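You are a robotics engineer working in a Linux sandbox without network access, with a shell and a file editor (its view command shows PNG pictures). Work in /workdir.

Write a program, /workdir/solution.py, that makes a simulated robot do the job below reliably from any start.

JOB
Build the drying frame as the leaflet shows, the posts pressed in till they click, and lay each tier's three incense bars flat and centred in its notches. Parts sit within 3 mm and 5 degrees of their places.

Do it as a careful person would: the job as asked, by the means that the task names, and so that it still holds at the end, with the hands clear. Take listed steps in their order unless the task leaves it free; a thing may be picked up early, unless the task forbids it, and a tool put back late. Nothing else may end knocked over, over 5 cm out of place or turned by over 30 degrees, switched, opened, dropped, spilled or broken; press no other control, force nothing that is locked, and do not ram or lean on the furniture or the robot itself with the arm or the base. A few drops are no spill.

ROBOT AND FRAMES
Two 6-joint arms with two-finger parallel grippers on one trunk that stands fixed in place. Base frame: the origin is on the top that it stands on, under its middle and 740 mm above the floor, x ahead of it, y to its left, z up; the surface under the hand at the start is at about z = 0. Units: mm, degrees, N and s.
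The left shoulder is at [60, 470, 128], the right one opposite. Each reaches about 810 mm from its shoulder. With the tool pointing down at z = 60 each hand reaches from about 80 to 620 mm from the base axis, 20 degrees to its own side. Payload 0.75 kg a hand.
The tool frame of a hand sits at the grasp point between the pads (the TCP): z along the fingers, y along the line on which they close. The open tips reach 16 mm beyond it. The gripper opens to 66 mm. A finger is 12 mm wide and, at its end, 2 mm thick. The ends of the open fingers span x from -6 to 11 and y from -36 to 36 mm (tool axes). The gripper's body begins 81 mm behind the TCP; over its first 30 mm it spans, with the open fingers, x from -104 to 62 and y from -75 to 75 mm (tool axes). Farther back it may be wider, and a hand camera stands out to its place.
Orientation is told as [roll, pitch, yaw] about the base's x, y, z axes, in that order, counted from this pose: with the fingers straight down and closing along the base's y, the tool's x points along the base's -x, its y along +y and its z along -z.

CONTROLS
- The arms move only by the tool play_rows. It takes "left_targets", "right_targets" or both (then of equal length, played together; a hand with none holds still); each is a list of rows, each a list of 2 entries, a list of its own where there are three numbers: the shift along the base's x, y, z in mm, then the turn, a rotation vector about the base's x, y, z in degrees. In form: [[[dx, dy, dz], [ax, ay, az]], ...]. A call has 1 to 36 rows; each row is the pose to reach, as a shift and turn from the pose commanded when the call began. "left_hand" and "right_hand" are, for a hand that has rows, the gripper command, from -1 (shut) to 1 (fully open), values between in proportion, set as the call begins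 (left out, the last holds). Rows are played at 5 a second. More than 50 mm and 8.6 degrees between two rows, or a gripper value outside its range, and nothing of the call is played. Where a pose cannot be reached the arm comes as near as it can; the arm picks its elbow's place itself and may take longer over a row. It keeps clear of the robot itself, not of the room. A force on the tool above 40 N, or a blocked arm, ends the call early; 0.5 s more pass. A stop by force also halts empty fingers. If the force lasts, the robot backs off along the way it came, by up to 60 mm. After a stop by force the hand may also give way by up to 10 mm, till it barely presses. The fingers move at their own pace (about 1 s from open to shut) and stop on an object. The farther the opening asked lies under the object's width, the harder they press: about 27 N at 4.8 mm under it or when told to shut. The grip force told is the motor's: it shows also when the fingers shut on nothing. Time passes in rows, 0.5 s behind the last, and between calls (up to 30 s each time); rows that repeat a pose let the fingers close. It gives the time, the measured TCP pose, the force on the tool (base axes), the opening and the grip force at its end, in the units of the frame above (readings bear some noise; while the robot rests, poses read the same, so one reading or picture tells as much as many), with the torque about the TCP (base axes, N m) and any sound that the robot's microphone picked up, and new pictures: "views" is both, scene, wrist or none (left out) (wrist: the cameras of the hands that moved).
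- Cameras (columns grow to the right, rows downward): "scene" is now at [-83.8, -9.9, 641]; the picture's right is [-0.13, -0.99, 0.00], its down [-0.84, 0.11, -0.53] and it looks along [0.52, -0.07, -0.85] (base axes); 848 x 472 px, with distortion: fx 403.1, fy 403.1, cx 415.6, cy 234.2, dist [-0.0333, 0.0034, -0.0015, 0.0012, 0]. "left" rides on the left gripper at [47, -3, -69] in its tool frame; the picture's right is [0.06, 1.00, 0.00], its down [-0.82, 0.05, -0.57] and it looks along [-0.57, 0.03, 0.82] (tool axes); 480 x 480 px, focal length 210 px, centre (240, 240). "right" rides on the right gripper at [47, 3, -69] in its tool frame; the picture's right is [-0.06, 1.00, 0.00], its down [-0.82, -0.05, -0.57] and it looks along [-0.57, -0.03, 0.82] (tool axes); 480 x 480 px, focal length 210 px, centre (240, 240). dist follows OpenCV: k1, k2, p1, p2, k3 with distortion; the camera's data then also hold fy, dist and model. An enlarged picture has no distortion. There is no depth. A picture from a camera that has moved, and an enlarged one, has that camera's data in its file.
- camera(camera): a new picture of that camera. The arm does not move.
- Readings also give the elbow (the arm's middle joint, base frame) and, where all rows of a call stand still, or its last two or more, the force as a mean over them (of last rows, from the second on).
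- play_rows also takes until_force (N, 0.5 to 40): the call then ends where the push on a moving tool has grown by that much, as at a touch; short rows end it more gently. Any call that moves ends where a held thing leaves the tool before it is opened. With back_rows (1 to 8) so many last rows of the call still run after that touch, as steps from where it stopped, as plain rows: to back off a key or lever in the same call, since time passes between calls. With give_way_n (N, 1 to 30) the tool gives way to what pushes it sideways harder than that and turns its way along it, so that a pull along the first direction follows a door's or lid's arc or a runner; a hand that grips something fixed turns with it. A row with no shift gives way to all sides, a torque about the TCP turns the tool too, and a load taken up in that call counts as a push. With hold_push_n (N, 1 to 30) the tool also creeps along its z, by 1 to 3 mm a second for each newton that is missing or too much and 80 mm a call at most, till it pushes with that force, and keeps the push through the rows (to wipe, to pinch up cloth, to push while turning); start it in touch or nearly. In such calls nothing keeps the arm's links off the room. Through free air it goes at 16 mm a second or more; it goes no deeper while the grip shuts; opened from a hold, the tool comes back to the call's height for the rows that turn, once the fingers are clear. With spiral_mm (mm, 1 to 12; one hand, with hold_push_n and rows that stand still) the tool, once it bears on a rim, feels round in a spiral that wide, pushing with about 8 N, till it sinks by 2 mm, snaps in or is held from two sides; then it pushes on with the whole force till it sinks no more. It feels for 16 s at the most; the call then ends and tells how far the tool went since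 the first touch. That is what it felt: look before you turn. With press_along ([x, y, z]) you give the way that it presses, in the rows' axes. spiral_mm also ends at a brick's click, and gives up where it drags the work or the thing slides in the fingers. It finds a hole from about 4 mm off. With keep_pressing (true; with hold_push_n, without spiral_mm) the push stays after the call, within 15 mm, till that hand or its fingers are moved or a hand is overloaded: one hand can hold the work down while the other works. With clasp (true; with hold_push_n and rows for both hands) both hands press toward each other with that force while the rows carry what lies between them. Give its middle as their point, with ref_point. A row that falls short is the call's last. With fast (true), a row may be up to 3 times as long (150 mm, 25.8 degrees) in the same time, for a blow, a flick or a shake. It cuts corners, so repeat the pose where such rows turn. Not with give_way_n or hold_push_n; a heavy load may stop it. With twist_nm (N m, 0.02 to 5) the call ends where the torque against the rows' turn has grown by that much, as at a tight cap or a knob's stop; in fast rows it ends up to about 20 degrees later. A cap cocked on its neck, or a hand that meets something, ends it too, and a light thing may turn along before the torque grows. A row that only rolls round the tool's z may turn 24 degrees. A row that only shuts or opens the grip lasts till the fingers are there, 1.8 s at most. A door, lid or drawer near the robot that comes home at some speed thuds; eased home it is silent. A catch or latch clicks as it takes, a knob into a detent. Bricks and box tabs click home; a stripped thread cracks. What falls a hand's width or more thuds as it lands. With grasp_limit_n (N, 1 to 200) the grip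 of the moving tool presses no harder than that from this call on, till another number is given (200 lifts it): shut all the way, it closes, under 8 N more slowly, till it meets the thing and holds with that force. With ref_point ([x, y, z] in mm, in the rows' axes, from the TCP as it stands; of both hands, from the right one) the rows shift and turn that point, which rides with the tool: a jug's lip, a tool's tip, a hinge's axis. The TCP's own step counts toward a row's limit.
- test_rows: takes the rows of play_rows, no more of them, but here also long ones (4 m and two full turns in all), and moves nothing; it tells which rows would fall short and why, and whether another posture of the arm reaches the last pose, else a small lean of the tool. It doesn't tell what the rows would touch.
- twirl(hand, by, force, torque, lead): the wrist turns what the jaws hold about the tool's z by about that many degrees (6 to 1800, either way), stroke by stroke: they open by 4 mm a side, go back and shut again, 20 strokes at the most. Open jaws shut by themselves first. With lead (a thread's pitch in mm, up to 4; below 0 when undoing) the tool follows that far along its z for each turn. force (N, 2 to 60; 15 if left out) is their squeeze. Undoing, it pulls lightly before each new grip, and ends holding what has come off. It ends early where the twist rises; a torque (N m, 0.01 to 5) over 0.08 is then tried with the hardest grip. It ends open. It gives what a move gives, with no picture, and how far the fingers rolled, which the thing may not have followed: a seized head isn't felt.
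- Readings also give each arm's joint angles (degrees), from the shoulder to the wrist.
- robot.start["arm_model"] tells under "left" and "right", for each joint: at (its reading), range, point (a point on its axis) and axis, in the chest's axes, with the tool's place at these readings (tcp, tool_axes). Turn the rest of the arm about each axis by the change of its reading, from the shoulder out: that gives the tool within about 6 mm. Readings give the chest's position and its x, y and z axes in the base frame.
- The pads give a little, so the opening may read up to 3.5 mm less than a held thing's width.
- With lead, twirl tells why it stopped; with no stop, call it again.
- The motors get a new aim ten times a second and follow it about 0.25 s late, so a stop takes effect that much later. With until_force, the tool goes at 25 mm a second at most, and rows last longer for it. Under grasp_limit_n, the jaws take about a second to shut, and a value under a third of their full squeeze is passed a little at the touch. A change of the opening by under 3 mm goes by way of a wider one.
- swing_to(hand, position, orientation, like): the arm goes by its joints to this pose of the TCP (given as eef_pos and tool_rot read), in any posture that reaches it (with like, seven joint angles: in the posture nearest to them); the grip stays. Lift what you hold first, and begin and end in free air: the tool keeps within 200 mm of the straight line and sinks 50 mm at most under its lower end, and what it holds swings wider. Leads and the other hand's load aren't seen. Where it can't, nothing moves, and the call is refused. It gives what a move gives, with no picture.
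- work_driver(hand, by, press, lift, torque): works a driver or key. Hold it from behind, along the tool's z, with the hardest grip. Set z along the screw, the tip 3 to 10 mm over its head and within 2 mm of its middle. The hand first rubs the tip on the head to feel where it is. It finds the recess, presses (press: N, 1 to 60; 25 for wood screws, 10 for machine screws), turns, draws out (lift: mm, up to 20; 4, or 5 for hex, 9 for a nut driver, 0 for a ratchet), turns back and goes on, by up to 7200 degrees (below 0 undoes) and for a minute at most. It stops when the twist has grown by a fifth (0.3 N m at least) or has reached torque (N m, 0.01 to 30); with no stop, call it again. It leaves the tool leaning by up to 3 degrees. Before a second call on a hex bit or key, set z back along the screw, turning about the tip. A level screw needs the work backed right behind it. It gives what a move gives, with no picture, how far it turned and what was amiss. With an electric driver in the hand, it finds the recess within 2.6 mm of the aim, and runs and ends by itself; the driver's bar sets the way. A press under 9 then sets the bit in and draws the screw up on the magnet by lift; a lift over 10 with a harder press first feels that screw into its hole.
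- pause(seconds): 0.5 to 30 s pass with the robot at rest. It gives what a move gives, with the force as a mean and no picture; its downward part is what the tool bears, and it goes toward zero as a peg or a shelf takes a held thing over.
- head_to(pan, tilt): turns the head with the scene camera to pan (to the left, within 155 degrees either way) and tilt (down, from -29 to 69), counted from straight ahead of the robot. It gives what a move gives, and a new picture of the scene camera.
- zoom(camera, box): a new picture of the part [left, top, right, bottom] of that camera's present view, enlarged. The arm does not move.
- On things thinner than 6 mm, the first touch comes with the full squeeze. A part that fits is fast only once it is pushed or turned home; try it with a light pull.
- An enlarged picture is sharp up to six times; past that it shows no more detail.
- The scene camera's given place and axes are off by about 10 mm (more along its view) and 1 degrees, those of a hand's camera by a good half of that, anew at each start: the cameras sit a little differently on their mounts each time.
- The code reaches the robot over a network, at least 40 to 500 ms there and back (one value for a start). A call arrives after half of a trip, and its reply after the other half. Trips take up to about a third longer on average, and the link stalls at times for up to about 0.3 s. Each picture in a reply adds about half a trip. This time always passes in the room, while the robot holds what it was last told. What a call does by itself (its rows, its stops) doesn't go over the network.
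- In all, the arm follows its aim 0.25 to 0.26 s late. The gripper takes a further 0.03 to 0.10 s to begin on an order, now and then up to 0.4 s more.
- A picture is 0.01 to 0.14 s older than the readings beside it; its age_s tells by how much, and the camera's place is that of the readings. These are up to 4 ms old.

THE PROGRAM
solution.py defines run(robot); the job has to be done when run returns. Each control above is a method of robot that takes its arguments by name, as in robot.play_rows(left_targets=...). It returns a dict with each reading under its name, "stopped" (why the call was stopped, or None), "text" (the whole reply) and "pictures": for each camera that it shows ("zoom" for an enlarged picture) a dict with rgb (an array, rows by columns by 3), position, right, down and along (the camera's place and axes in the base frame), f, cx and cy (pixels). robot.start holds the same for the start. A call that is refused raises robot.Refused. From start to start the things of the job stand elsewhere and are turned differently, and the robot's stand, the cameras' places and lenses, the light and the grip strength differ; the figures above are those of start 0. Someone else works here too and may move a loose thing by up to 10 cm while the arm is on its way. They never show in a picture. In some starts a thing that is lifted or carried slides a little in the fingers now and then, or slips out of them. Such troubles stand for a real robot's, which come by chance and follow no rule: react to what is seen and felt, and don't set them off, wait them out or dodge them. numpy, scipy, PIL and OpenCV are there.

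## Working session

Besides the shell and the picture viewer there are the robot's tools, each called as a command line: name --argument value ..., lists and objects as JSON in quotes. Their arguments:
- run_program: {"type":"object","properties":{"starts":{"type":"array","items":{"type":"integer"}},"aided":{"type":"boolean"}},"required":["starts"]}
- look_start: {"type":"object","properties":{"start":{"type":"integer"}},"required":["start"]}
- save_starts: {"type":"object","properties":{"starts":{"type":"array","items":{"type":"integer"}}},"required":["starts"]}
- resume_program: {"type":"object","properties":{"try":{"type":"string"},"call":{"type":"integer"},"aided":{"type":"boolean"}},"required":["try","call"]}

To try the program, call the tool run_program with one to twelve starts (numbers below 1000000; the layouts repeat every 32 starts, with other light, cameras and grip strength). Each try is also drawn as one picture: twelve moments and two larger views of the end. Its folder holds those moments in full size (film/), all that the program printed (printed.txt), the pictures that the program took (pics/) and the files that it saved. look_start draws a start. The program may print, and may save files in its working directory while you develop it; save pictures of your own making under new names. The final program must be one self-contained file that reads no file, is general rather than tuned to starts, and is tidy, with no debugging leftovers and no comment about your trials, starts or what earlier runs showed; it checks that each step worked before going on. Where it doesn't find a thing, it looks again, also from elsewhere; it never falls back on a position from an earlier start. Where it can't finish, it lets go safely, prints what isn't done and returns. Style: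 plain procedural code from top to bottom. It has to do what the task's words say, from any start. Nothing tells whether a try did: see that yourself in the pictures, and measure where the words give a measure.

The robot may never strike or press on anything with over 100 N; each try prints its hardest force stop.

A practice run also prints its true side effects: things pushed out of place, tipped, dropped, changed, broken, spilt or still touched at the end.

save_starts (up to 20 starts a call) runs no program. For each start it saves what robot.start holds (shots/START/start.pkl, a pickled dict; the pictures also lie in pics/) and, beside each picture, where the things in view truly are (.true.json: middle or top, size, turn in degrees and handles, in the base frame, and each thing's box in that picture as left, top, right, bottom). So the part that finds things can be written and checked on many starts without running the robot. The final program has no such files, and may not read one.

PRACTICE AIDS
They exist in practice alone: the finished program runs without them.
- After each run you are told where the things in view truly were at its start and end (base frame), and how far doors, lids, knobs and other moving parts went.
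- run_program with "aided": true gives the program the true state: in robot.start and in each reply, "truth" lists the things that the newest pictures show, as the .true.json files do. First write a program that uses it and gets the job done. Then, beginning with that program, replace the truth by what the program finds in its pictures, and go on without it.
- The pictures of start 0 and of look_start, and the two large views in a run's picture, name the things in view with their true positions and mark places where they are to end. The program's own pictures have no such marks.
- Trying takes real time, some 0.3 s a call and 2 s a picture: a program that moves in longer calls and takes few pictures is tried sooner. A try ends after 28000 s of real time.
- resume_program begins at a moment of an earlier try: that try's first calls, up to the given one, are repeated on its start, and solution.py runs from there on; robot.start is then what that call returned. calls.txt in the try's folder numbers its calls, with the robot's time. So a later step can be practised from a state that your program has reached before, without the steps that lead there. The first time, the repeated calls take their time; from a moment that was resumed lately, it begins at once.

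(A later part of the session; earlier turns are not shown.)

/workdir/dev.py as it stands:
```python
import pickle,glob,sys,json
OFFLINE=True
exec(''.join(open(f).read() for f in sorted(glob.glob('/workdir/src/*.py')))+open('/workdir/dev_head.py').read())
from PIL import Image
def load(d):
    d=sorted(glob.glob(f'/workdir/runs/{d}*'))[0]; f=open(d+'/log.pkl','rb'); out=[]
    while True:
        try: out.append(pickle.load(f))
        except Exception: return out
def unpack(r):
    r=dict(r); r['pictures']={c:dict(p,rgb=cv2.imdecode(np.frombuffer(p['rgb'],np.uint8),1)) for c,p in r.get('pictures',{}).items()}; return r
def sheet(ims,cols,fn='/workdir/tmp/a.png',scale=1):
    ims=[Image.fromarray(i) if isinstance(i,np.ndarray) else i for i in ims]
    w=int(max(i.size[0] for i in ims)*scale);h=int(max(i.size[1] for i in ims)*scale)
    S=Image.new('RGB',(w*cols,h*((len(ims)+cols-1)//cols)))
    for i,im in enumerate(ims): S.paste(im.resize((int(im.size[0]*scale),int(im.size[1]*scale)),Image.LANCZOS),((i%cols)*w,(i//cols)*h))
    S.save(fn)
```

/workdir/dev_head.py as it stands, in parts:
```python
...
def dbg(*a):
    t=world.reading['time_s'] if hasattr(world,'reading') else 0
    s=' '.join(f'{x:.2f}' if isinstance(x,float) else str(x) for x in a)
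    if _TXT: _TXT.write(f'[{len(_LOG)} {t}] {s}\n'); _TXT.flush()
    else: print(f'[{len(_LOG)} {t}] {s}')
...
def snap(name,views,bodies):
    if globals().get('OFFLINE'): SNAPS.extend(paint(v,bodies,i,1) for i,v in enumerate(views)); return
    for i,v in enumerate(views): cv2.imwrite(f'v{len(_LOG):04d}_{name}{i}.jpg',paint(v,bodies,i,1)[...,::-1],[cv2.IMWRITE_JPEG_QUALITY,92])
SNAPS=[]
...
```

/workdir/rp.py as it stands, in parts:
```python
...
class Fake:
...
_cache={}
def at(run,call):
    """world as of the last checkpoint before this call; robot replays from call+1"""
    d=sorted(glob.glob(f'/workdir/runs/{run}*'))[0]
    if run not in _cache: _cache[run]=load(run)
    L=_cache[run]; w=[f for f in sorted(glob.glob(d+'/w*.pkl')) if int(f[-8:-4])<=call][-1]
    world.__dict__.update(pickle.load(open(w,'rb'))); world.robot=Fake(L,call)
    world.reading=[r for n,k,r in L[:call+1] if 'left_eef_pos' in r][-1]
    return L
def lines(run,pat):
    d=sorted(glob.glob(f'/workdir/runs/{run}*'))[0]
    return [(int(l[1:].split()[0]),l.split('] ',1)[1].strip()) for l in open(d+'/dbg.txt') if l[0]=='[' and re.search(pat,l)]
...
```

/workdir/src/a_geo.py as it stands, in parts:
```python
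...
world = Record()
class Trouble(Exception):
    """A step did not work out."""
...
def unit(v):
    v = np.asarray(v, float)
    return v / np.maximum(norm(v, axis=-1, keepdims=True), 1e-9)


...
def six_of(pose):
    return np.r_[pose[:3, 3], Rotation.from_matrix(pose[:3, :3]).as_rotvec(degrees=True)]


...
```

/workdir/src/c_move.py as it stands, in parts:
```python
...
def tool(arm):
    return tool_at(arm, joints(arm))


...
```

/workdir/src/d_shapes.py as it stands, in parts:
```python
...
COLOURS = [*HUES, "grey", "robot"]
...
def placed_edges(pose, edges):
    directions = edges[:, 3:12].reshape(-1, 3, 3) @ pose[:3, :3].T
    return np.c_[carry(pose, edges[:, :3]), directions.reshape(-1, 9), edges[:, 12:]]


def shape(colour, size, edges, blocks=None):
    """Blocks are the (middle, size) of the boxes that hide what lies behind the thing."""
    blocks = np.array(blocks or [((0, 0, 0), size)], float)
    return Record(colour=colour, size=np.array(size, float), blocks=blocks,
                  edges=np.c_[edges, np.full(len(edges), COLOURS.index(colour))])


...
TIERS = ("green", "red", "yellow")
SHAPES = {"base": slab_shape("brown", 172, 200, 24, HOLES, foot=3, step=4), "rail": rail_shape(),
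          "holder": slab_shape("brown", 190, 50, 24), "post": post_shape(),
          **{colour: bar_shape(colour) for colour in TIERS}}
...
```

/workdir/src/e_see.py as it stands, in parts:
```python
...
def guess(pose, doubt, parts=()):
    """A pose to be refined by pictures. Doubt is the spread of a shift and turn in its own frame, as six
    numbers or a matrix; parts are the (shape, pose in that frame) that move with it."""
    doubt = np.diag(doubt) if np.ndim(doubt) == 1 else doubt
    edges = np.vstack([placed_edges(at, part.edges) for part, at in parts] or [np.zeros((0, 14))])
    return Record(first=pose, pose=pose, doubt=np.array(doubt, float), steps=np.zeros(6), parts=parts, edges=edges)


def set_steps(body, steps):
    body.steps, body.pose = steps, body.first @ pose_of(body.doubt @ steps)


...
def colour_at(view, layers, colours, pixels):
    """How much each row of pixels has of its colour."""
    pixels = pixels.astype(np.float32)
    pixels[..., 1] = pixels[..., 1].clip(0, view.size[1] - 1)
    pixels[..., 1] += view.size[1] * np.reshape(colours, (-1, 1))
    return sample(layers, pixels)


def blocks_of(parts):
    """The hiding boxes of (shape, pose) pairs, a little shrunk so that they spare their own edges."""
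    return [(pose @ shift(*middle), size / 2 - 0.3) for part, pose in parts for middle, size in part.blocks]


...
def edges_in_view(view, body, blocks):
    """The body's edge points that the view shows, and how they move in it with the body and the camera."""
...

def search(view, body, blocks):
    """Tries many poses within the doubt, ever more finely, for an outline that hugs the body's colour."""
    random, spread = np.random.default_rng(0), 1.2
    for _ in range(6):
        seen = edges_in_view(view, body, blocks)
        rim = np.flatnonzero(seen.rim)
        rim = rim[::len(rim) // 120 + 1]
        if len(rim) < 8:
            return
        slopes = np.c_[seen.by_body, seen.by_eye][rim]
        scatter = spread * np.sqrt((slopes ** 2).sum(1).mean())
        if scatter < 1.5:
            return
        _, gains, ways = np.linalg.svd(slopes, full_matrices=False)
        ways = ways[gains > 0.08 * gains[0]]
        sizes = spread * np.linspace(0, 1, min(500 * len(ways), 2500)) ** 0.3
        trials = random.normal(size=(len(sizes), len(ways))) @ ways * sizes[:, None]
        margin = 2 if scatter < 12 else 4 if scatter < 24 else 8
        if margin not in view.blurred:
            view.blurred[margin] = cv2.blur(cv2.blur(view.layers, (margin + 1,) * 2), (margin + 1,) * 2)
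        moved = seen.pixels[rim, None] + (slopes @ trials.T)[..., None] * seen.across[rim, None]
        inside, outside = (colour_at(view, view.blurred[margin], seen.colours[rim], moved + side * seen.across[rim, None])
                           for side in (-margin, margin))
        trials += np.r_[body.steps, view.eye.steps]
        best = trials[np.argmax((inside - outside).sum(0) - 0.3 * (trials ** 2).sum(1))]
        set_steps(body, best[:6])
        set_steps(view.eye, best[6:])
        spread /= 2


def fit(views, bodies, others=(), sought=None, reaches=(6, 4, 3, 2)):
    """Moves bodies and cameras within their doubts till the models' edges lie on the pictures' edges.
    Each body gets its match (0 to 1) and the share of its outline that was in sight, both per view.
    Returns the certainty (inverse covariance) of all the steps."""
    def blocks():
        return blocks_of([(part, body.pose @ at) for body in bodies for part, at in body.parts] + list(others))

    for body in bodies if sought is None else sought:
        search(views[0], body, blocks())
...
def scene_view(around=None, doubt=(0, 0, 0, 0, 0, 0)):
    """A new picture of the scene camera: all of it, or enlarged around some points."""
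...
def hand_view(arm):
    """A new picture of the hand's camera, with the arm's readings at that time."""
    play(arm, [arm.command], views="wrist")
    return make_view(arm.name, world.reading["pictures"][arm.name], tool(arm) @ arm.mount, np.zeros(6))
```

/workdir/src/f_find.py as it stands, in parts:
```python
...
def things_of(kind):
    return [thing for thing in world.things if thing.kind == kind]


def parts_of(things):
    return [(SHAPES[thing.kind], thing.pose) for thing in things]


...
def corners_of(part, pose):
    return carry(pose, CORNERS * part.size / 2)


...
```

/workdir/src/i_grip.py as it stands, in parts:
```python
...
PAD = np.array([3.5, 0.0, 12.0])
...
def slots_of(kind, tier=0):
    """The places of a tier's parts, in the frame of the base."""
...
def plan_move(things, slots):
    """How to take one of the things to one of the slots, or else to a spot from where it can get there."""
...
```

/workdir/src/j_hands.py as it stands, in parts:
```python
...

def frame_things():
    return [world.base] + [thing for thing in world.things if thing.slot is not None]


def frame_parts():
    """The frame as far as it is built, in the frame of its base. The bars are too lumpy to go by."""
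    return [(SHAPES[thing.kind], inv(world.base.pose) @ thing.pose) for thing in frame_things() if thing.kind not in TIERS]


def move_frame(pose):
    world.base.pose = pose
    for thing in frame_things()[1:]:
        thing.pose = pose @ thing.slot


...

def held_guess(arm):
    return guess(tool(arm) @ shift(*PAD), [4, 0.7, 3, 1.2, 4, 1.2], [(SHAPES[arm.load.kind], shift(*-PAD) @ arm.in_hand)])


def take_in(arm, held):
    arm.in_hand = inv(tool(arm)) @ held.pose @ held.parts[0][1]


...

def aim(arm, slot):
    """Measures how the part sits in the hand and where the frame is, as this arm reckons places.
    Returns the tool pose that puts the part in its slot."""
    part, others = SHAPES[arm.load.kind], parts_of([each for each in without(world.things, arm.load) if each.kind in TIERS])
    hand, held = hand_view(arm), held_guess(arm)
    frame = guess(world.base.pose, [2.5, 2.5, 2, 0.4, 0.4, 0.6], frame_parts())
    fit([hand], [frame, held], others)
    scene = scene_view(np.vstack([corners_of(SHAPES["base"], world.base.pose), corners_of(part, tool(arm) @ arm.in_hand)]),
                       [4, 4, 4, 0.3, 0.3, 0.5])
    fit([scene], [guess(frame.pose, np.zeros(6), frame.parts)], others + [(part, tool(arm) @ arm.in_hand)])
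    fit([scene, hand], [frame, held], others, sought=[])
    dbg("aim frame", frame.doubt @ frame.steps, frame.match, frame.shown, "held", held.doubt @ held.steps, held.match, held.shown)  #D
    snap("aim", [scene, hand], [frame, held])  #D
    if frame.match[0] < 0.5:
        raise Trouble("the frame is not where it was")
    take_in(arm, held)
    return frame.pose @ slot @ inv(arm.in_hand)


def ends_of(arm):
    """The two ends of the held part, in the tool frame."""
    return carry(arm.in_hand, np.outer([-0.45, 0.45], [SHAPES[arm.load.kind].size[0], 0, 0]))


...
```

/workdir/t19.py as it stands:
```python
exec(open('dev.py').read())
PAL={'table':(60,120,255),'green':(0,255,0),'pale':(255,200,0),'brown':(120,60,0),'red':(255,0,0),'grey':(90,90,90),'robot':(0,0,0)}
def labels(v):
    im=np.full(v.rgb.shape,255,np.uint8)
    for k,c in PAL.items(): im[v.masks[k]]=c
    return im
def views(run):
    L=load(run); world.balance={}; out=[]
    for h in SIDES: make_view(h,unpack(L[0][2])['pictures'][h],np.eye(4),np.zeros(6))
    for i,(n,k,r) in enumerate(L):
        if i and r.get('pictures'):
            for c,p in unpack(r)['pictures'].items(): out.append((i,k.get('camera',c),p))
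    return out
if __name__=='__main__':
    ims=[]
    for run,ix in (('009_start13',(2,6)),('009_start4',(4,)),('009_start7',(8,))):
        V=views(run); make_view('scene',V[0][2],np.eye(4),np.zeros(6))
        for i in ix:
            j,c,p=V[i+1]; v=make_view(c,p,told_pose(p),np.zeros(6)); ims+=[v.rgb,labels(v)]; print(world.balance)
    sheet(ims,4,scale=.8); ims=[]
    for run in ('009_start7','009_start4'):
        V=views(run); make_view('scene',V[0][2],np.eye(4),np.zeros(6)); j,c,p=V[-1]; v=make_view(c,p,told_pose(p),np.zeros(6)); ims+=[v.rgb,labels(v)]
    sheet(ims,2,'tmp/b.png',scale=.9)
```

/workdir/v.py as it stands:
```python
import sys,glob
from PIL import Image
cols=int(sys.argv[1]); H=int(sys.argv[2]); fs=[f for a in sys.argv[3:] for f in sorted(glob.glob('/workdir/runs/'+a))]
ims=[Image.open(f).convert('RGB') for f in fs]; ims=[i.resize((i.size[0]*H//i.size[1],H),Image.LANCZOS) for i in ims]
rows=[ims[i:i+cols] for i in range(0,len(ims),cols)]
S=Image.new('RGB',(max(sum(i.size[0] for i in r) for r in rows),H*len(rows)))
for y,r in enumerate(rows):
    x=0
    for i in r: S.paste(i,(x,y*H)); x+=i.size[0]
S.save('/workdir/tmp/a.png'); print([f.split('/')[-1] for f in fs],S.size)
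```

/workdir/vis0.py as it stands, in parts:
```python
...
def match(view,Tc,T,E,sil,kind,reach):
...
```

```bash
cd /workdir; ls runs; ls runs/014_start13 | head -30; ls runs/014_start13/film; ls shots/4 shots/4/pics; cat t24.py; cat t30.py; grep -v settle runs/014_start13/dbg.txt | tail -70 | cut -c1-220
```

```text
002_start1
003_start0
004_start0
005_start0
006_start0
006_start3
006_start7
007_start7
008_start0
009_start13
009_start19
009_start4
009_start7
010_start13
010_start17
010_start4
011_start4
012_start4
013_start4
014_start13
014_start17
014_start4
calls.txt
dbg.txt
film
film.png
log.pkl
pics
printed.txt
solution.py
v0055_look0.jpg
v0062_held0.jpg
v0066_aim0.jpg
v0066_aim1.jpg
v0070_aim0.jpg
v0070_aim1.jpg
v0078_placed0.jpg
v0081_look0.jpg
v0087_held0.jpg
v0090_aim0.jpg
v0090_aim1.jpg
v0093_aim0.jpg
v0093_aim1.jpg
v0104_placed0.jpg
v0107_look0.jpg
v0114_held0.jpg
v0117_aim0.jpg
v0117_aim1.jpg
v0123_aim0.jpg
v0123_aim1.jpg
v0133_placed0.jpg
v0136_look0.jpg
00_0s.png
01_42s.png
02_87s.png
03_120s.png
04_180s.png
05_257s.png
06_360s.png
07_498s.png
08_688s.png
09_812s.png
10_951s.png
11_1081s.png
shots/4:
pics
start.pkl

shots/4/pics:
000_left.json
000_left.png
000_left.true.json
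000_right.json
000_right.png
000_right.true.json
000_scene.json
000_scene.png
000_scene.true.json
exec(open('dev.py').read())
import time
KN={'base':'base','rail':'rail','pine':'green','rose':'red','sandal':'yellow','holder':'holder','post':'post'}
def truth_world(s):
    world.reading=pickle.load(open(f'shots/{s}/start.pkl','rb')); world.things=[]; world.balance={}; world.scene_error=np.eye(4)
    world.arms=[new_arm(n) for n in SIDES]
    for arm in world.arms:
        arm.mount=built_mount(arm); arm.rest=joints_for(arm, shift(290, 400 * SIDES[arm.name], 275) @ DOWN)
    seen=[]
    for f in glob.glob(f'shots/{s}/pics/*.true.json'):
        for x in json.load(open(f))['things']:
            if (x['name'],x['centre']) in seen: continue
            seen.append((x['name'],x['centre']))
            k=[b for n,b in KN.items() if n in x['name']]
            if not k: print('??',x); continue
            k=k[0]; P=shift(*x['centre'][:2],SHAPES[k].size[2]/2)@turn('z',x['yaw']+(90 if k=='base' else 0))
            if k=='post': P=shift(*x['centre'])@STANDING
            add_thing(k,P)
    world.base=things_of('base')[0]; world.base.pose=shift(*world.base.pose[:3, 3]) @ turn("z", (heading(world.base.pose) + 90) % 180 - 90)
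    p=world.reading['pictures']['scene']; v=make_view('scene',p,told_pose(p),np.zeros(6)); find_table(v)
    world.far=max(world.far,world.base.pose[0,3]+320); world.leaflet=(world.base.pose[0,3]+115,world.base.pose[1,3]-220,world.base.pose[1,3]+220); world.right=-600
    global dbg
    d=dbg; dbg=lambda *a:None; find_lying(v,'holder'); dbg=d
    for h in things_of('holder'):
        for seat in HOLDER_SEATS: add_thing('post',h.pose@seat)
    return v

def lean_of(T): return round(np.degrees(np.arccos(-T[2,2])))
if __name__=='__main__':
  for s in map(int,sys.argv[1:]):
    v=truth_world(s); t=time.time(); out=[]
    for kind,tier in [('post',0)]+[(k,t_) for t_,c in enumerate(TIERS) for k in ('rail',c)]:
        slots=slots_of(kind,tier); out.append('|')
        while slots:
            things=[x for x in things_of(kind) if x.slot is None]
            if not things: break
            try:
                p=plan_move(things,slots[:1] if kind=='post' else slots); th,sl=p.thing,p.goal; out.append(f'{p.arm.name[0].upper()}{p.cost:.0f}/{lean_of(p.pose@p.grip)}')
                if not p.in_frame: out[-1]+='>'; th.pose=sl; continue
            except Trouble:
                th,sl=things[0],slots[0]; g,_=grips_for(kind)
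                out.append('XX'+str([[f'{table_costs(a,x,x.pose,g,(24,14,8)).cost.min():.0f}' for a in world.arms] for x in things])+str([[f'{slot_costs(a,th,x,g).cost.min():.0f}' for a in world.arms] for x in slots])+str([(x.pose[:2,3].tolist(),round(heading(x.pose))) for x in things]))
            th.slot=sl; th.pose=world.base.pose@sl; slots=[x for x in slots if norm(x[:3,3]-sl[:3,3])>1]
    print(s,world.base.pose[:2,3],' '.join(out),f'{time.time()-t:.0f}s',flush=True)
exec(open('rp.py').read()); exec(open('t19.py').read().split('\n',1)[1].split('def views')[0])
v,_=view_at('014_start4',52); v2,_=view_at('014_start13',52) if 0 else (None,None)
ims=[cv2.resize(x[80:260,150:400],None,fx=3,fy=3,interpolation=cv2.INTER_NEAREST) for x in (v.rgb,labels(v))]
print(world.balance); sheet(ims,2)
[315 772.1] aim frame [-1.74 -1.12  0.77  0.18 -0.06  0.05] [0.94 0.89] [545. 223.] held [ 0.04 -0.02 -0.06 -0.07  0.09  0.06] [0.81 0.84] [ 79. 138.]
[319 777.9] aim frame [-1.64 -0.82  1.39  0.23 -0.06 -0.01] [0.94 0.91] [530. 226.] held [ 0.01  0.02 -0.   -0.05 -0.08  0.01] [0.86 0.88] [ 80. 137.]
[320 781.9] entered [ 0.15  0.3  -0.39] [1.4, 0.1, -0.4]
[321 784.9] seated [0.39 0.57 1.09] [0.8, 0.4, 3.5] False
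[326 797.6] placed rail [ 0.38  0.58  0.53 -0.17 -0.03  0.02] [0.83] [149.] frame [-0.    0.01  0.    0.    0.   -0.01] [0.91]
[326 797.6] plan rail left 1.19 [357.36 149.14  14.  ] [26.03  0.    8.86] [-0.5   0.   -0.87] 46.00 True [ 0. 60. 54.]
[329 809.2] look rail [-0.6  -0.19  0.19 -0.01  0.   -0.23] [0.97] [151.] 0.89 1.00
[331 814.4] down [ 0.92 -0.54  0.99]
[333 816.8] shut 21.30 32.70 [ 0.84 -0.9   0.94 -0.43 -0.24  0.29]
[335 820.3] held [-0.83  0.02  0.54  0.41  0.08 -0.11] [0.94] [125.] 21.30
[338 825.5] aim frame [ 0.37 -0.15 -0.01 -0.26  0.03 -0.09] [0.9  0.82] [507. 268.] held [-0.07 -0.04 -0.04  0.18 -0.05  0.08] [0.   0.93] [  1. 123.]
[342 831.4] aim frame [ 0.31 -0.5   0.12 -0.37  0.08 -0.13] [0.89 0.85] [481. 251.] held [ 0.    0.02  0.01 -0.04 -0.01 -0.02] [0.   0.93] [  0. 122.]
[343 835.6] entered [-0.22 -0.16  0.67] [-1.1, -0.2, 0.4]
[344 838.7] seated [-0.14 -0.31  1.81] [0.1, -3.5, 3.7] False
[349 851.5] placed rail [-0.13 -0.65  1.04  0.09 -0.13 -0.08] [0.83] [150.] frame [ 0.09  0.08  0.    0.    0.   -0.03] [0.87]
[349 851.5] plan red right 0.67 [198.91 -76.53   5.5 ] [ 2.49  0.   12.99] [-0.26  0.   -0.97] 39.00 True [ 0.   0.  60.5]
[352 861.1] look red [ 0.22  4.16 -0.03  0.02  0.    0.01] [0.9] [120.] 0.90 1.00
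[354 866.1] down [-0.13  0.43  0.52]
[356 870.2] shut 13.80 10.10 [ 0.05  0.47  0.61  0.13  0.03 -0.1 ]
[358 873.7] held [-4.87 -0.06  1.95  0.04 -0.04 -0.12] [0.86] [109.] 13.80
[362 884.3] aim frame [-0.26 -1.2   0.94  0.42 -0.13 -0.06] [0.76 0.76] [556. 364.] held [ 0.73  0.01 -1.74  0.07  1.15 -0.05] [0.21 0.81] [110. 104.]
[369 896.0] aim frame [-0.47 -1.64  0.65  0.34 -0.01 -0.14] [0.74 0.78] [576. 349.] held [-0.36 -0.02 -0.07  0.19  0.18  0.02] [0.18 0.83] [109. 103.]
[372 903.6] entered [ 0.71  0.11 -0.21] [1.5, 1.8, -0.8]
[373 905.5] seated [0.4  0.5  0.37] [2.4, 1.9, 0.6] False
[378 914.9] placed red [-1.23  4.13 -0.01  0.01  0.   -0.1 ] [0.58] [112.] frame [-0.01 -0.07  0.    0.    0.   -0.02] [0.84]
[378 914.9] plan red right 1.95 [ 128.6 -139.7    5.5] [ 7.5  0.  12.5] [ 0.  0. -1.] 39.00 True [-34.    0.   60.5]
[381 924.1] look red [-3.71  6.94 -0.06  0.04  0.01 -1.52] [0.9] [115.] 0.90 1.00
[383 927.3] look red [ 0.28  0.34 -0.16  0.02  0.01  0.13] [0.97] [109.] 0.97 0.96
[387 935.6] down [0.27 0.3  0.71]
[389 939.7] shut 13.90 9.60 [-0.23  0.56  0.9   0.24  0.06  0.01]
[391 943.1] held [-0.53  0.12  2.35  0.01 -1.3   0.03] [0.85] [100.] 13.90
[395 951.6] aim frame [ 0.26  0.44  1.12 -0.01  0.16  0.06] [0.75 0.7 ] [594. 283.] held [ 0.16 -0.15 -1.84 -0.03  1.15  0.07] [0.31 0.82] [108.  89.]
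[398 956.4] aim frame [0.19 0.79 1.06 0.09 0.18 0.09] [0.75 0.67] [589. 237.] held [ 2.13  0.15  0.51 -0.2  -1.98 -0.13] [0.13 0.84] [107.  88.]
[402 962.8] aim frame [0.3  0.65 1.13 0.03 0.22 0.08] [0.76 0.69] [589. 246.] held [ 0.    0.01  0.12 -0.15 -0.21 -0.05] [0.14 0.84] [108.  87.]
[403 967.3] entered [ 0.7  -0.49  1.73] [0.3, 0.7, 0.9]
[404 969.3] seated [-0.35  0.06  0.79] [-0.8, -0.7, -0.6] False
[409 978.9] placed red [-1.15  0.38 -0.01  0.01  0.01 -0.07] [0.71] [106.] frame [-0.01 -0.03  0.    0.    0.    0.02] [0.84]
[409 978.9] plan red right 4.91 [308.28 -18.92   5.5 ] [-6.97  0.   12.36] [-0.5   0.   -0.87] 39.00 True [34.   0.  60.5]
[413 989.9] look red [ 1.47  1.08  0.08 -0.01  0.   -1.19] [0.93] [120.] 0.93 1.00
[415 994.8] down [-0.65  0.88  0.1 ]
[417 998.8] shut 14.10 10.00 [ 0.29  1.1   0.8   0.2  -0.12  0.12]
[419 1002.2] held [-3.04  0.04  2.5   0.22 -1.58 -0.35] [0.81] [118.] 14.10
[423 1010.1] aim frame [ 0.55 -1.76 -0.01  0.24 -0.11  0.12] [0.85 0.77] [600. 299.] held [ 1.5   0.12 -2.4   0.51  1.67  0.49] [0.35 0.7 ] [101. 115.]
[426 1014.9] aim frame [ 0.34 -1.95  0.1   0.1  -0.11  0.1 ] [0.86 0.77] [584. 288.] held [ 0.25 -0.05 -0.07  0.52 -0.04  0.17] [0.32 0.72] [ 96. 114.]
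[427 1019.5] entered [-0.54 -1.16 -1.34] [-0.6, -1.4, -1.8]
[428 1021.3] seated [-0.51 -0.62  0.48] [-0.5, -0.2, -1.3] False
[433 1031.1] placed red [-1.59 -0.54 -0.02  0.    0.02  0.17] [0.59] [113.] frame [ 0.07 -0.01  0.    0.    0.   -0.  ] [0.85]
[433 1031.1] plan rail left 1.91 [570.18 277.9   14.  ] [26.03  0.   15.86] [-0.5   0.   -0.87] 46.00 True [ 0. 60. 82.]
[436 1040.5] look rail [-0.21 -0.35  1.55 -0.04 -0.07  0.4 ] [0.98] [151.] 0.90 1.00
[439 1047.2] down [ 1.59  0.12 -0.05]
[441 1049.7] shut 20.70 33.40 [ 1.37  0.01  0.04 -0.04 -0.2  -0.  ]
[443 1053.1] held [-0.51  0.07 -0.48  0.03  0.06  0.36] [0.94] [125.] 20.70
[447 1068.4] aim frame [ 0.25 -0.46  0.07 -0.05 -0.14 -0.05] [0.9  0.76] [431. 221.] held [ 0.03 -0.01 -0.04 -0.01 -0.17 -0.11] [0.   0.91] [ 23. 131.]
[452 1076.1] aim frame [ 0.17 -0.38 -0.13 -0.15 -0.06 -0.07] [0.89 0.79] [422. 214.] held [-0.09  0.01  0.16  0.02  0.17 -0.01] [0.   0.89] [  6. 131.]
[453 1080.6] entered [ 0.18 -0.59  6.05] [0.3, -1.7, 3.3]
[453 1080.6] Traceback (most recent call last):
  File "solution.py", line 1469, in run
    try: _run(_Tap(robot))
         ~~~~^^^^^^^^^^^^^
  File "solution.py", line 1417, in run
    fill("rail", tier)
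    ~~~~^^^^^^^^^^^^^^
  File "solution.py", line 1402, in fill
    place(plan.arm, plan.goal)
    ~~~~~^^^^^^^^^^^^^^^^^^^^^
  File "solution.py", line 1325, in place
    raise Trouble(f"the {thing.kind} does not go in")
<run_path>.Trouble: the rail does not go in

[453 1080.6] real 1391.76 cpu 132.90
```

View /workdir/start0/pics/000_scene.png

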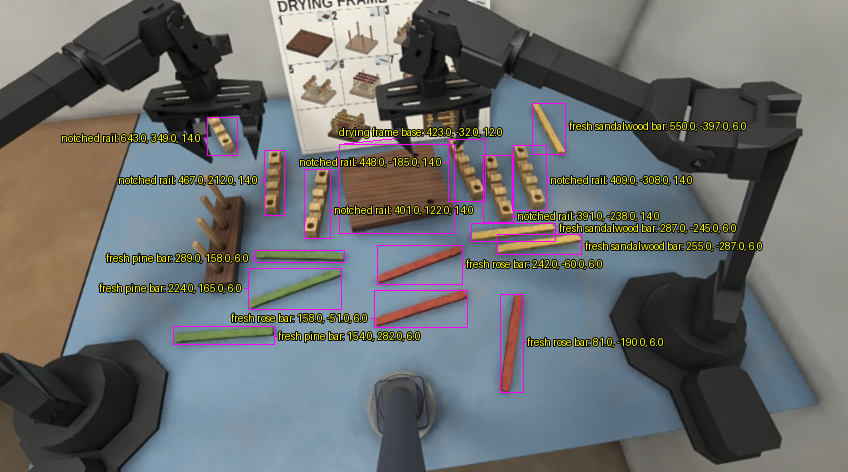

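```bash
cd /workdir; python3 v.py 3 400 '014_start13/v0358*' '014_start13/v0362*' '014_start13/v0419*' '014_start13/v0423*'; cat t19.py; cat t28.py t29.py | head -60
```

```text
['v0358_held0.jpg', 'v0362_aim0.jpg', 'v0362_aim1.jpg', 'v0419_held0.jpg', 'v0423_aim0.jpg', 'v0423_aim1.jpg'] (1514, 800)
exec(open('dev.py').read())
PAL={'table':(60,120,255),'green':(0,255,0),'pale':(255,200,0),'brown':(120,60,0),'red':(255,0,0),'grey':(90,90,90),'robot':(0,0,0)}
def labels(v):
    im=np.full(v.rgb.shape,255,np.uint8)
    for k,c in PAL.items(): im[v.masks[k]]=c
    return im
def views(run):
    L=load(run); world.balance={}; out=[]
    for h in SIDES: make_view(h,unpack(L[0][2])['pictures'][h],np.eye(4),np.zeros(6))
    for i,(n,k,r) in enumerate(L):
        if i and r.get('pictures'):
            for c,p in unpack(r)['pictures'].items(): out.append((i,k.get('camera',c),p))
    return out
if __name__=='__main__':
    ims=[]
    for run,ix in (('009_start13',(2,6)),('009_start4',(4,)),('009_start7',(8,))):
        V=views(run); make_view('scene',V[0][2],np.eye(4),np.zeros(6))
        for i in ix:
            j,c,p=V[i+1]; v=make_view(c,p,told_pose(p),np.zeros(6)); ims+=[v.rgb,labels(v)]; print(world.balance)
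    sheet(ims,4,scale=.8); ims=[]
    for run in ('009_start7','009_start4'):
        V=views(run); make_view('scene',V[0][2],np.eye(4),np.zeros(6)); j,c,p=V[-1]; v=make_view(c,p,told_pose(p),np.zeros(6)); ims+=[v.rgb,labels(v)]
    sheet(ims,2,'tmp/b.png',scale=.9)
exec(open('dev.py').read())
for run in sys.argv[1:]:
    for i,(n,k,r) in enumerate(load(run)):
        if 'heard' in r.get('text',''): print(run,i,[l for l in r['text'].split('\n') if 'heard' in l],repr(r.get('heard')))
exec(open('rp.py').read())
def dims(view,kind,pose,others,rise):
    best=[]
    for W in (11,12,13,14,15):
      for H in (8,9.5,11):
        SHAPES[kind]=slab_shape(SHAPES[kind].colour,163,W,H); P=shift(z=rise+H/2-pose[2,3])@pose
        b=guess(P,level_doubt(P,3,1.5),[(SHAPES[kind],np.eye(4))]); fit([view],[b],others)
        seen=edges_in_view(view,b,blocks_of(others)); m,t=match_edges(view,seen,3)
        best.append(((t*np.exp(-m**2/2)).mean(),W,H,b))
    s,W,H,b=max(best,key=lambda x:x[0])
    seen=edges_in_view(view,b,blocks_of(others)); m,t=match_edges(view,seen,8)
    ax=unit(np.diff(project(view,carry(b.pose,[[-10,0,0],[10,0,0]])),axis=0))[0]; k=norm(np.diff(project(view,carry(b.pose,[[-10,0,0],[10,0,0]])),axis=0))/20
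    e=[np.median(m[w])/k if w.any() else np.nan for w in (seen.rim&(t>.1)&(seen.across@ax*s_>0.7) for s_ in (-1,1))]
    return f'{kind} W{W} H{H} s{s:.2f} m{b.match[0]:.2f} ends {np.round(e,1)} L {163+sum(e):.1f}',b
for run in ('014_start13','014_start17'):
    for c,l in lines(run,'look (green|red)'):
        v,arm=view_at(run,c); kind=l.split()[1]; th=min(things_of(kind),key=lambda t:norm(t.pose[:2,3]-tool(arm)[:2,3]))
        print('hand',dims(v,kind,th.pose,parts_of(without(world.things,th)),0)[0])
    for c,l in lines(run,'placed (green|red)'):
        v,arm=view_at(run,c); kind=l.split()[1]
        for th in [t for t in things_of(kind) if t.slot is not None][-3:] if len([t for t in things_of(kind) if t.slot is not None])==3 else []:
            r,b=dims(v,kind,th.pose,parts_of(without(world.things,th)),th.pose[2,3]-5.5); print('scene',r,(inv(world.base.pose)@b.pose)[:2,3])
```

View /workdir/tmp/a.png

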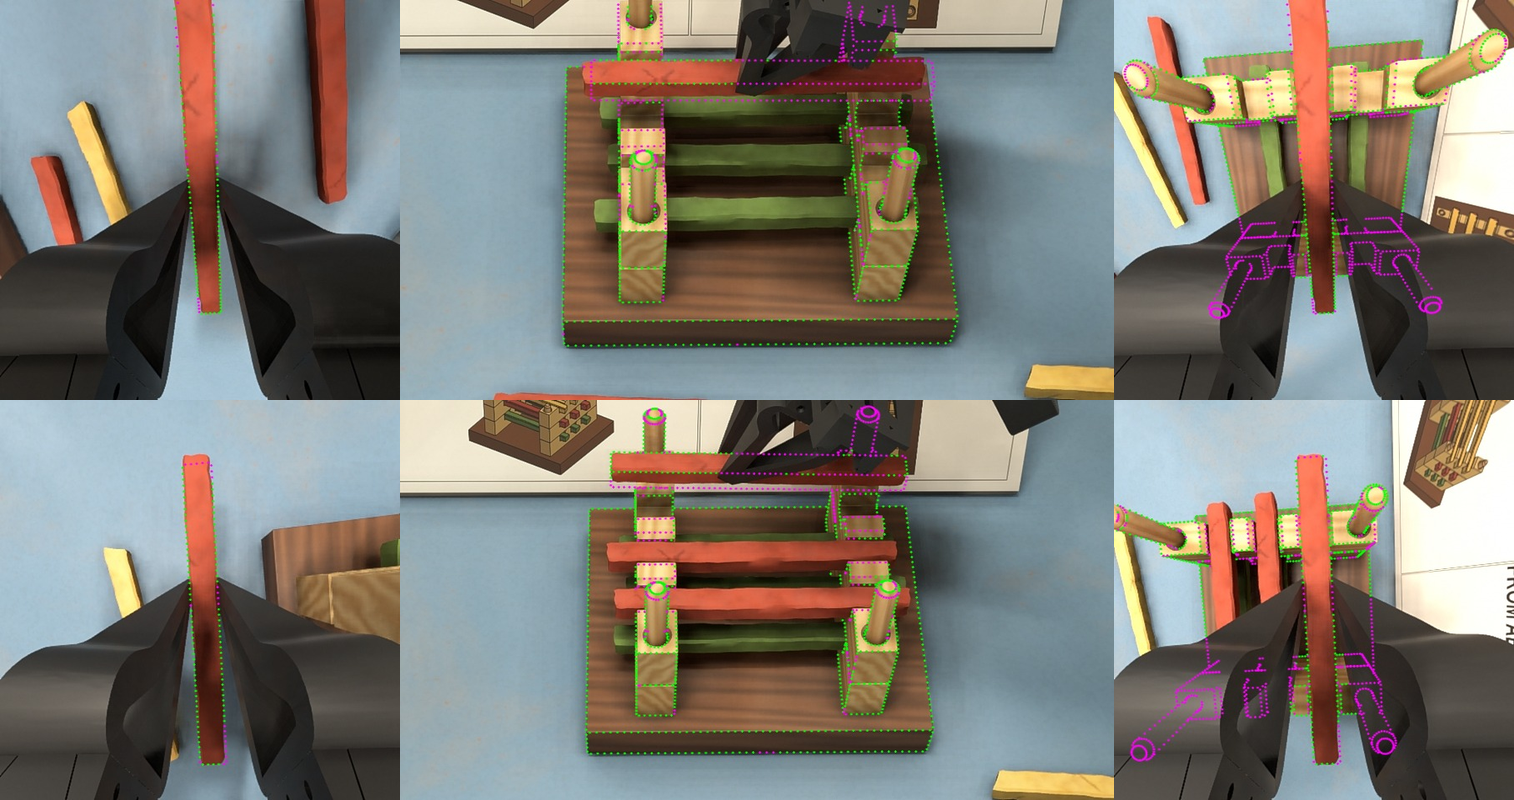

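```bash
cd /workdir; cp -r src old/src_014; python3 - <<'EOF'
import re
p='src/e_see.py'; s=open(p).read()
old=s[s.index('def search(view, body, blocks):'):s.index('def fit(views')]
new='''def take_best(view, body, seen, trials, margin):
    """Makes that step of the body and the camera after which the outline best hugs the body's colour."""
    if margin not in view.blurred:
        view.blurred[margin] = cv2.blur(cv2.blur(view.layers, (margin + 1,) * 2), (margin + 1,) * 2)
    rim = np.flatnonzero(seen.rim)[::seen.rim.sum() // 160 + 1]
    across = seen.across[rim, None]
    moved = seen.pixels[rim, None] + (np.c_[seen.by_body, seen.by_eye][rim] @ trials.T)[..., None] * across
    inside, outside = (colour_at(view, view.blurred[margin], seen.colours[rim], moved + side * across)
                       for side in (-margin, margin))
    robot = colour_at(view, view.blurred[margin], np.full(len(rim), COLOURS.index("robot")), moved + margin * across)
    trials = trials + np.r_[body.steps, view.eye.steps]
    best = trials[np.argmax(((inside - outside) * (1 - 0.7 * robot)).sum(0) - 0.3 * (trials ** 2).sum(1))]
    set_steps(body, best[:6])
    set_steps(view.eye, best[6:])


def search(view, body, blocks):
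    """Tries many poses within the doubt, ever more finely, and then slides the body along its length."""
    random = np.random.default_rng(0)
    for spread in 1.2 / 2 ** np.arange(7):
        seen = edges_in_view(view, body, blocks)
        if seen.rim.sum() < 8:
            return
        slopes = np.c_[seen.by_body, seen.by_eye][seen.rim]
        scatter = spread * np.sqrt((slopes ** 2).sum(1).mean())
        if scatter < 1.5:
            break
        _, gains, ways = np.linalg.svd(slopes, full_matrices=False)
        ways = ways[gains > 0.08 * gains[0]]
        sizes = spread * np.linspace(0, 1, min(500 * len(ways), 2000)) ** 0.3
        trials = random.normal(size=(len(sizes), len(ways))) @ ways * sizes[:, None]
        take_best(view, body, seen, trials, 2 if scatter < 12 else 4 if scatter < 24 else 8)
    lengthwise = np.r_[unit(np.linalg.pinv(body.doubt)[:, 0]), np.zeros(6)]
    take_best(view, body, seen, np.outer(np.linspace(-3, 3, 121), lengthwise), 2)


'''
s=s.replace(old,new)
s=s.replace('''    edges = np.vstack([placed_edges(at, part.edges) for part, at in parts] or [np.zeros((0, 14))])''','''    edges = np.vstack([placed_edges(at, part.edges) for part, at in parts] or [np.zeros((0, 14))])''')
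open(p,'w').write(s)

p='src/j_hands.py'; s=open(p).read()
old=s[s.index('def held_guess(arm):'):s.index('def take_in(')]
new='''def held_guess(arm, doubt):
    """The held part, free to shift and to swivel between the pads."""
    at_pads = arm.in_hand.copy()
    at_pads[:3, 3] = PAD
    return guess(tool(arm) @ at_pads, doubt, [(SHAPES[arm.load.kind], inv(at_pads) @ arm.in_hand)])


def find_load(arm, views, others):
    """Fits the held part where it should be and, in case it has slid, wherever a view finds it."""
    options = [held_guess(arm, SNUG)]
    fit(views, options, others, sought=[])
    for view in views:
        options.append(held_guess(arm, SLIDDEN))
        search(view, options[-1], blocks_of(others + [(SHAPES[arm.load.kind], tool(arm) @ arm.in_hand)][:0]))
        fit(views, options[-1:], others, sought=[])
    merits = [held.match @ held.shown for held in options]
    dbg("load", *[f"{held.doubt @ held.steps} {held.match} {merit:.0f} |" for held, merit in zip(options, merits)])  #D
    merits[0] *= 1.04
    return options[np.argmax(merits)]


'''
s=s.replace(old,new)
s=s.replace('''def frame_things():''','''SNUG, SLIDDEN = [1.5, 0.7, 1, 1.2, 1.5, 1.2], [6, 0.7, 3, 1.2, 7, 1.2]


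def frame_things():''')
old=s[s.index('def aim(arm, slot):'):s.index('def ends_of(')]
new='''def locate_frame(view, others):
    """Follows the frame if it has slid a little on the table."""
    frame = guess(world.base.pose, [3, 3, 0, 0, 0, 1], frame_parts())
    fit([view], [frame], others)
    if frame.match[0] < 0.5:
        raise Trouble("the frame is not where it was")
    move_frame(frame.pose)


def aim(arm, slot):
    """Measures how the part sits in the hand and where the frame is, as this arm reckons places.
    Returns the tool pose that puts the part in its slot."""
    hand = hand_view(arm)
    bars = parts_of([each for each in frame_things() if each.kind in TIERS])
    load = [(SHAPES[arm.load.kind], tool(arm) @ arm.in_hand)]
    scene = scene_view(np.vstack([corners_of(SHAPES["base"], world.base.pose), corners_of(*load[0])]))
    locate_frame(scene, bars + load)
    frame = guess(world.base.pose, [2.5, 2.5, 2, 0.4, 0.4, 0.6], frame_parts())
    fit([hand], [frame], bars + load, sought=[])
    scene.eye = guess(frame.pose @ inv(world.base.pose) @ scene.eye.pose, np.zeros(6))
    held = find_load(arm, [scene, hand], bars + [(part, frame.pose @ at) for part, at in frame.parts])
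    scene.eye = guess(scene.eye.pose, [4, 4, 4, 0.3, 0.3, 0.5])
    fit([scene, hand], [frame, held], bars, sought=[])
    dbg("aim frame", frame.doubt @ frame.steps, frame.match, frame.shown, "held", held.doubt @ held.steps, held.match, held.shown)  #D
    snap("aim", [scene, hand], [frame, held])  #D
    take_in(arm, held)
    return frame.pose @ slot @ inv(arm.in_hand)


'''
s=s.replace(old,new)
open(p,'w').write(s)
EOF
cat > t31.py <<'EOF'
exec(open('rp.py').read())
import time
def replay_aims(run,kinds,perturb=None):
    pl=lines(run,'^\[\d+ [\d.]+\] plan ')
    for (c,l),(c2,_) in zip(pl,pl[1:]+[(9999,'')]):
        kind=l.split()[1]
        if not re.match(kinds,kind): continue
        aims=[a for a,_ in lines(run,'aim frame') if c<a<c2]
        if not aims: continue
        at(run,c); tier=0 if kind=='post' else (len([t for t in things_of('rail') if t.slot is not None])-(kind!='rail'))//2
        slots=[slot for slot in slots_of(kind, tier) if not any(norm(slot[:3, 3] - thing.slot[:3, 3]) < 1 for thing in frame_things()[1:])]
        plan=plan_move([t for t in things_of(kind) if t.slot is None], slots[:1] if kind == "post" else slots)
        arm=plan.arm; arm.load=plan.thing; arm.in_hand=inv(plan.grip)
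        if perturb is not None:
            h=held_guess(arm,np.ones(6)); set_steps(h,np.array(perturb,float)); take_in(arm,h)
        print('==',l[:60],[x for a,x in lines(run,'shut|placed') if c<a<=c2])
        for a in aims[:1]:
            world.robot=Fake(_cache[run],a-2); t=time.time()
            g=aim(arm,plan.goal); print('   in_hand vs plan',six_of(plan.grip@arm.in_hand),f'{time.time()-t:.1f}s')
if __name__=='__main__':
    replay_aims(sys.argv[1],sys.argv[2],eval(sys.argv[3]) if len(sys.argv)>3 else None)
    sheet([cv2.resize(i,(i.shape[1]*360//i.shape[0],360),interpolation=cv2.INTER_AREA) for i in SNAPS[:8]],4)
EOF
python3 t31.py 014_start13 'green|red' 2>&1 | cut -c1-330
```

```text
/workdir/t31.py:4: SyntaxWarning: invalid escape sequence '\['
  pl=lines(run,'^\[\d+ [\d.]+\] plan ')
== plan green left 1.98 [183.25 153.98   5.5 ] [25.03  0.   12. ['shut 13.80 9.90 [-0.08 -0.42 -0.02 -0.07 -0.03  0.02]', 'placed green [-1.2  -4.76 -0.    0.02  0.01 -0.8 ] [0.56] [109.] frame [ 0.    0.05  0.    0.    0.   -0.02] [0.91]']
[0 561.1] load [-1.32 -0.06  0.36  0.02  0.15  0.07] [0.81 0.79] 160 | [-1.36 -0.05  0.39  0.01  0.13  0.08] [0.8  0.81] 161 | [-1.38 -0.05  0.39  0.01  0.13  0.08] [0.8  0.81] 161 |
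[0 561.1] aim frame [ 0.06  0.72  0.42 -0.3   0.22 -0.17] [0.85 0.89] [514. 298.] held [-1.53 -0.03  0.   -0.03  0.11  0.06] [0.8  0.81] [ 99. 101.]
   in_hand vs plan [-1.54 -0.05  0.03 -0.03  0.11  0.06] 2.0s
== plan green left 6.92 [434.43  82.3    5.5 ] [25.03  0.   15. ['shut 13.70 9.80 [ 0.2  -0.04  0.2  -0.03  0.07  0.25]', 'placed green [-2.37  1.21 -0.01 -0.01 -0.    0.22] [0.52] [105.] frame [-0.02 -0.04  0.    0.    0.    0.02] [0.93]']
[0 616.1] load [-0.43  0.18  0.88  0.05 -0.39  0.28] [0.63 0.68] 112 | [-0.44  0.21  1.06  0.05 -0.46  0.33] [0.63 0.64] 109 | [-0.5   0.2   1.01  0.04 -0.44  0.31] [0.62 0.66] 110 |
[0 616.1] aim frame [-0.26 -0.04  0.79  0.14 -0.25  0.05] [0.89 0.76] [548. 187.] held [-0.    0.11  0.3   0.01 -0.82  0.3 ] [0.6  0.71] [96. 77.]
   in_hand vs plan [ 0.05 -0.04 -0.1   0.01 -0.82  0.3 ] 1.7s
== plan green right 2.10 [185.   50.    5.5] [ 7.5  0.  12.5] [ ['shut 13.90 9.60 [ 0.42  0.28  2.25  0.27 -0.21  0.24]', 'placed green [-2.3  -1.48 -0.01 -0.    0.    0.13] [0.57] [112.] frame [ 0.01 -0.01  0.    0.    0.   -0.01] [0.92]']
[0 719.9] load [-0.85 -0.11  0.77 -0.05 -0.17 -0.38] [0.74 0.85] 158 | [-0.94 -0.09  1.13 -0.28 -0.49 -0.36] [0.75 0.84] 158 | [-0.88 -0.11  0.82 -0.12 -0.18 -0.39] [0.73 0.86] 158 |
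[0 719.9] aim frame [-0.84 -1.21  1.11  0.52  0.01 -0.17] [0.88 0.69] [533. 194.] held [-0.27 -0.11  0.87 -0.15 -0.14 -0.36] [0.75 0.86] [112.  91.]
   in_hand vs plan [-0.27 -0.08  0.87 -0.15 -0.14 -0.36] 1.8s
== plan red right 0.67 [198.91 -76.53   5.5 ] [ 2.49  0.   12.9 ['shut 13.80 10.10 [ 0.05  0.47  0.61  0.13  0.03 -0.1 ]', 'placed red [-1.23  4.13 -0.01  0.01  0.   -0.1 ] [0.58] [112.] frame [-0.01 -0.07  0.    0.    0.   -0.02] [0.84]']
[0 884.3] load [-0.59  0.09  1.28  0.09 -0.4   0.06] [0.83 0.79] 171 | [-0.65  0.07  1.3   0.09 -0.39  0.06] [0.84 0.81] 175 | [-0.65  0.07  1.3   0.09 -0.39  0.06] [0.84 0.81] 175 |
[0 884.3] aim frame [-0.04 -1.12  0.92  0.41  0.15  0.12] [0.72 0.76] [568. 368.] held [-0.07  0.09  1.15  0.15 -0.19  0.08] [0.83 0.83] [107. 105.]
   in_hand vs plan [-0.06  0.1   1.16  0.15 -0.19  0.08] 2.0s
== plan red right 1.95 [ 128.6 -139.7    5.5] [ 7.5  0.  12.5]  ['shut 13.90 9.60 [-0.23  0.56  0.9   0.24  0.06  0.01]', 'placed red [-1.15  0.38 -0.01  0.01  0.01 -0.07] [0.71] [106.] frame [-0.01 -0.03  0.    0.    0.    0.02] [0.84]']
[0 951.6] load [-1.22 -0.06  1.88 -0.09  0.1  -0.3 ] [0.64 0.88] 151 | [-1.41 -0.    2.03  0.06 -0.03 -0.23] [0.74 0.88] 161 | [-1.32 -0.01  2.01  0.04 -0.01 -0.25] [0.72 0.88] 160 |
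[0 951.6] aim frame [ 0.24  0.32  1.29  0.1   0.34 -0.11] [0.74 0.7 ] [603. 288.] held [-1.48 -0.02  1.86  0.05 -0.02 -0.23] [0.76 0.89] [108.  93.]
   in_hand vs plan [-1.48 -0.01  1.85  0.05 -0.02 -0.23] 1.9s
== plan red right 4.91 [308.28 -18.92   5.5 ] [-6.97  0.   12.3 ['shut 14.10 10.00 [ 0.29  1.1   0.8   0.2  -0.12  0.12]', 'placed red [-1.59 -0.54 -0.02  0.    0.02  0.17] [0.59] [113.] frame [ 0.07 -0.01  0.    0.    0.   -0.  ] [0.85]']
[0 1010.1] load [ 0.66 -0.12  1.04 -0.01 -0.1   0.3 ] [0.84 0.77] 172 | [ 0.68 -0.13  1.1  -0.18 -0.07  0.28] [0.86 0.76] 173 | [ 0.68 -0.13  1.1  -0.19 -0.07  0.28] [0.86 0.76] 173 |
[0 1010.1] aim frame [ 0.52 -1.59 -0.05  0.38 -0.15  0.12] [0.83 0.76] [615. 308.] held [ 0.75 -0.14  0.94  0.   -0.07  0.27] [0.84 0.77] [ 99. 116.]
   in_hand vs plan [ 0.75 -0.07  0.96  0.   -0.07  0.27] 1.6s
```

```bash
cd /workdir; sed -i "s/pl=lines(run,'^/pl=lines(run,r'^/" t31.py; for p in 'None' '[12,0,0,0,0,0]' '[-8,0,3,0,10,0]'; do echo "#### $p"; python3 t31.py 014_start17 'green|red|rail|post' "$p" 2>&1 | grep -E 'in_hand|Error|Trouble' | cut -c19-80 > "tmp/r_$p.txt" & done; wait; paste tmp/r_None.txt 'tmp/r_[12,0,0,0,0,0].txt' 'tmp/r_[-8,0,3,0,10,0].txt' | column -t -s$'\t'; grep -E '\] plan ' runs/014_start17/dbg.txt | cut -c1-50
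```

```text
#### None
#### [12,0,0,0,0,0]
#### [-8,0,3,0,10,0]
[51 151.5] plan post left 0.78 [409.86 348.23  62.
[75 216.9] plan post left 0.43 [500.06 328.56  62.
[102 277.7] plan post left 0.43 [454.84 338.28  62
[127 335.2] plan post left 0.44 [544.95 318.32  62
[154 392.6] plan rail right 0.94 [ 359.53 -210.   
[178 451.4] plan rail left 0.95 [294.6  454.14  14
[204 514.3] plan green left 0.68 [368.48 235.53   
[230 581.9] plan green left 1.99 [ 84.27 153.78   
[258 643.8] plan green left 2.21 [144.81 217.73   
[289 712.9] plan rail right 0.42 [ 351.31 -331.7  
[312 768.3] plan rail left 0.51 [ 16.33 174.7   14
[335 825.7] plan red right 0.67 [188.07 -13.45   5
[359 884.7] plan red right 1.97 [238.78  23.07   5
[393 962.9] plan red left 2.21 [138.16  31.63   5.
[418 1022.8] plan rail left 0.51 [254.63 139.83  1
[445 1079.9] plan rail right 1.51 [ 376.55 -134.82bash: column: command not found
```

```bash
cd /workdir; paste tmp/r_None.txt 'tmp/r_[12,0,0,0,0,0].txt' 'tmp/r_[-8,0,3,0,10,0].txt'
```

```text
 [-1.14  0.51 -0.79  0.02 -0.   -0.45] 2.3s	 [-1.64  0.32 -0.74  0.02  0.13 -0.21] 1.7s	 [-2.53  0.03 -0.63  0.02  0.37  0.18] 1.8s
 [-0.14  0.21  0.27 -0.02  0.89 -0.13] 2.0s	 [-0.14  0.21  0.26 -0.02  0.9  -0.12] 2.8s	 [-0.36  0.2   0.23 -0.09  0.96 -0.07] 1.8s
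 [-0.11 -0.05  0.78  0.01 -0.1   0.23] 2.0s	 [ 0.25 -0.08  0.92  0.02 -0.14  0.22] 2.7s	 [-0.1  -0.06  0.8   0.01 -0.1   0.22] 2.2s
 [-0.39  0.03  0.11  0.02  0.18 -0.01] 2.5s	 [-0.04 -0.    0.22  0.04  0.07 -0.03] 2.9s	 [-1.39  0.14 -0.25 -0.04  0.43  0.1 ] 2.0s
 [-2.06 -0.24 -0.74 -0.11 -0.43  0.25] 2.1s	 [-2.05 -0.24 -0.79 -0.15 -0.46  0.25] 2.1s	 [-2.09 -0.24 -0.74 -0.1  -0.42  0.25] 3.1s
 [ 0.73  0.11  0.1  -0.17 -0.38 -0.02] 3.4s	 [ 3.35  0.17 -0.83 -0.01  0.24  0.06] 3.4s	 [ 0.74  0.11  0.11 -0.17 -0.37 -0.02] 3.1s
 [ 0.43  0.25 -0.79  0.28 -0.18  0.04] 4.2s	 [ 0.44  0.24 -0.92  0.18 -0.24  0.04] 3.9s	 [ 0.38  0.24 -0.91  0.16 -0.17  0.04] 3.6s
 [1.66 0.1  0.32 0.27 0.29 0.18] 3.6s	 [1.9  0.06 0.3  0.26 0.42 0.21] 3.2s	 [1.79 0.09 0.35 0.24 0.41 0.19] 3.0s
 [ 0.81 -0.02  0.61  0.14  0.13  0.07] 3.0s	 [ 0.84 -0.01  0.66  0.28  0.15  0.07] 2.8s	 [ 0.81 -0.02  0.65  0.16  0.07  0.06] 2.6s
 [-0.93 -0.04 -0.07  0.06  0.18  0.33] 3.7s	 [-0.92 -0.04 -0.1   0.08  0.15  0.33] 3.0s	 [-0.94 -0.04 -0.07  0.09  0.19  0.33] 3.1s
 [-0.91  0.2  -0.62  0.2   0.07  0.06] 2.9s	 [-0.9   0.2  -0.65  0.19  0.06  0.06] 4.0s	 [-0.94  0.2  -0.62  0.21  0.08  0.06] 4.6s
 [ 1.8  -0.17 -2.12 -0.22  0.1   0.  ] 4.8s	 [ 1.98 -0.13 -2.61  0.01  0.37  0.1 ] 4.0s	 [ 1.86 -0.14 -2.63  0.02  0.35  0.09] 4.0s
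 [ 1.06 -0.14 -0.01 -0.12  0.19 -0.08] 3.8s	 [ 1.23 -0.14 -0.11 -0.06  0.35 -0.07] 4.3s	 [ 1.13 -0.13 -0.18 -0.01  0.44 -0.06] 3.9s
 [ 1.24  0.02 -0.48  0.08  0.26  0.05] 4.2s	 [ 1.76 -0.   -0.52  0.05  0.29  0.09] 4.7s	 [ 1.55  0.   -0.56  0.02  0.32  0.04] 3.9s
 [-1.    0.1   0.25 -0.23 -0.11 -0.14] 4.6s	 [-1.01  0.1   0.28 -0.24 -0.09 -0.14] 3.9s	 [-1.05  0.1   0.29 -0.22 -0.08 -0.14] 4.5s
 [-0.24 -0.07 -0.85  0.23 -0.22 -0.04] 4.8s	 [-0.23 -0.07 -0.87  0.24 -0.26 -0.03] 4.0s	 [-0.25 -0.08 -0.87  0.24 -0.24 -0.05] 4.1s
```

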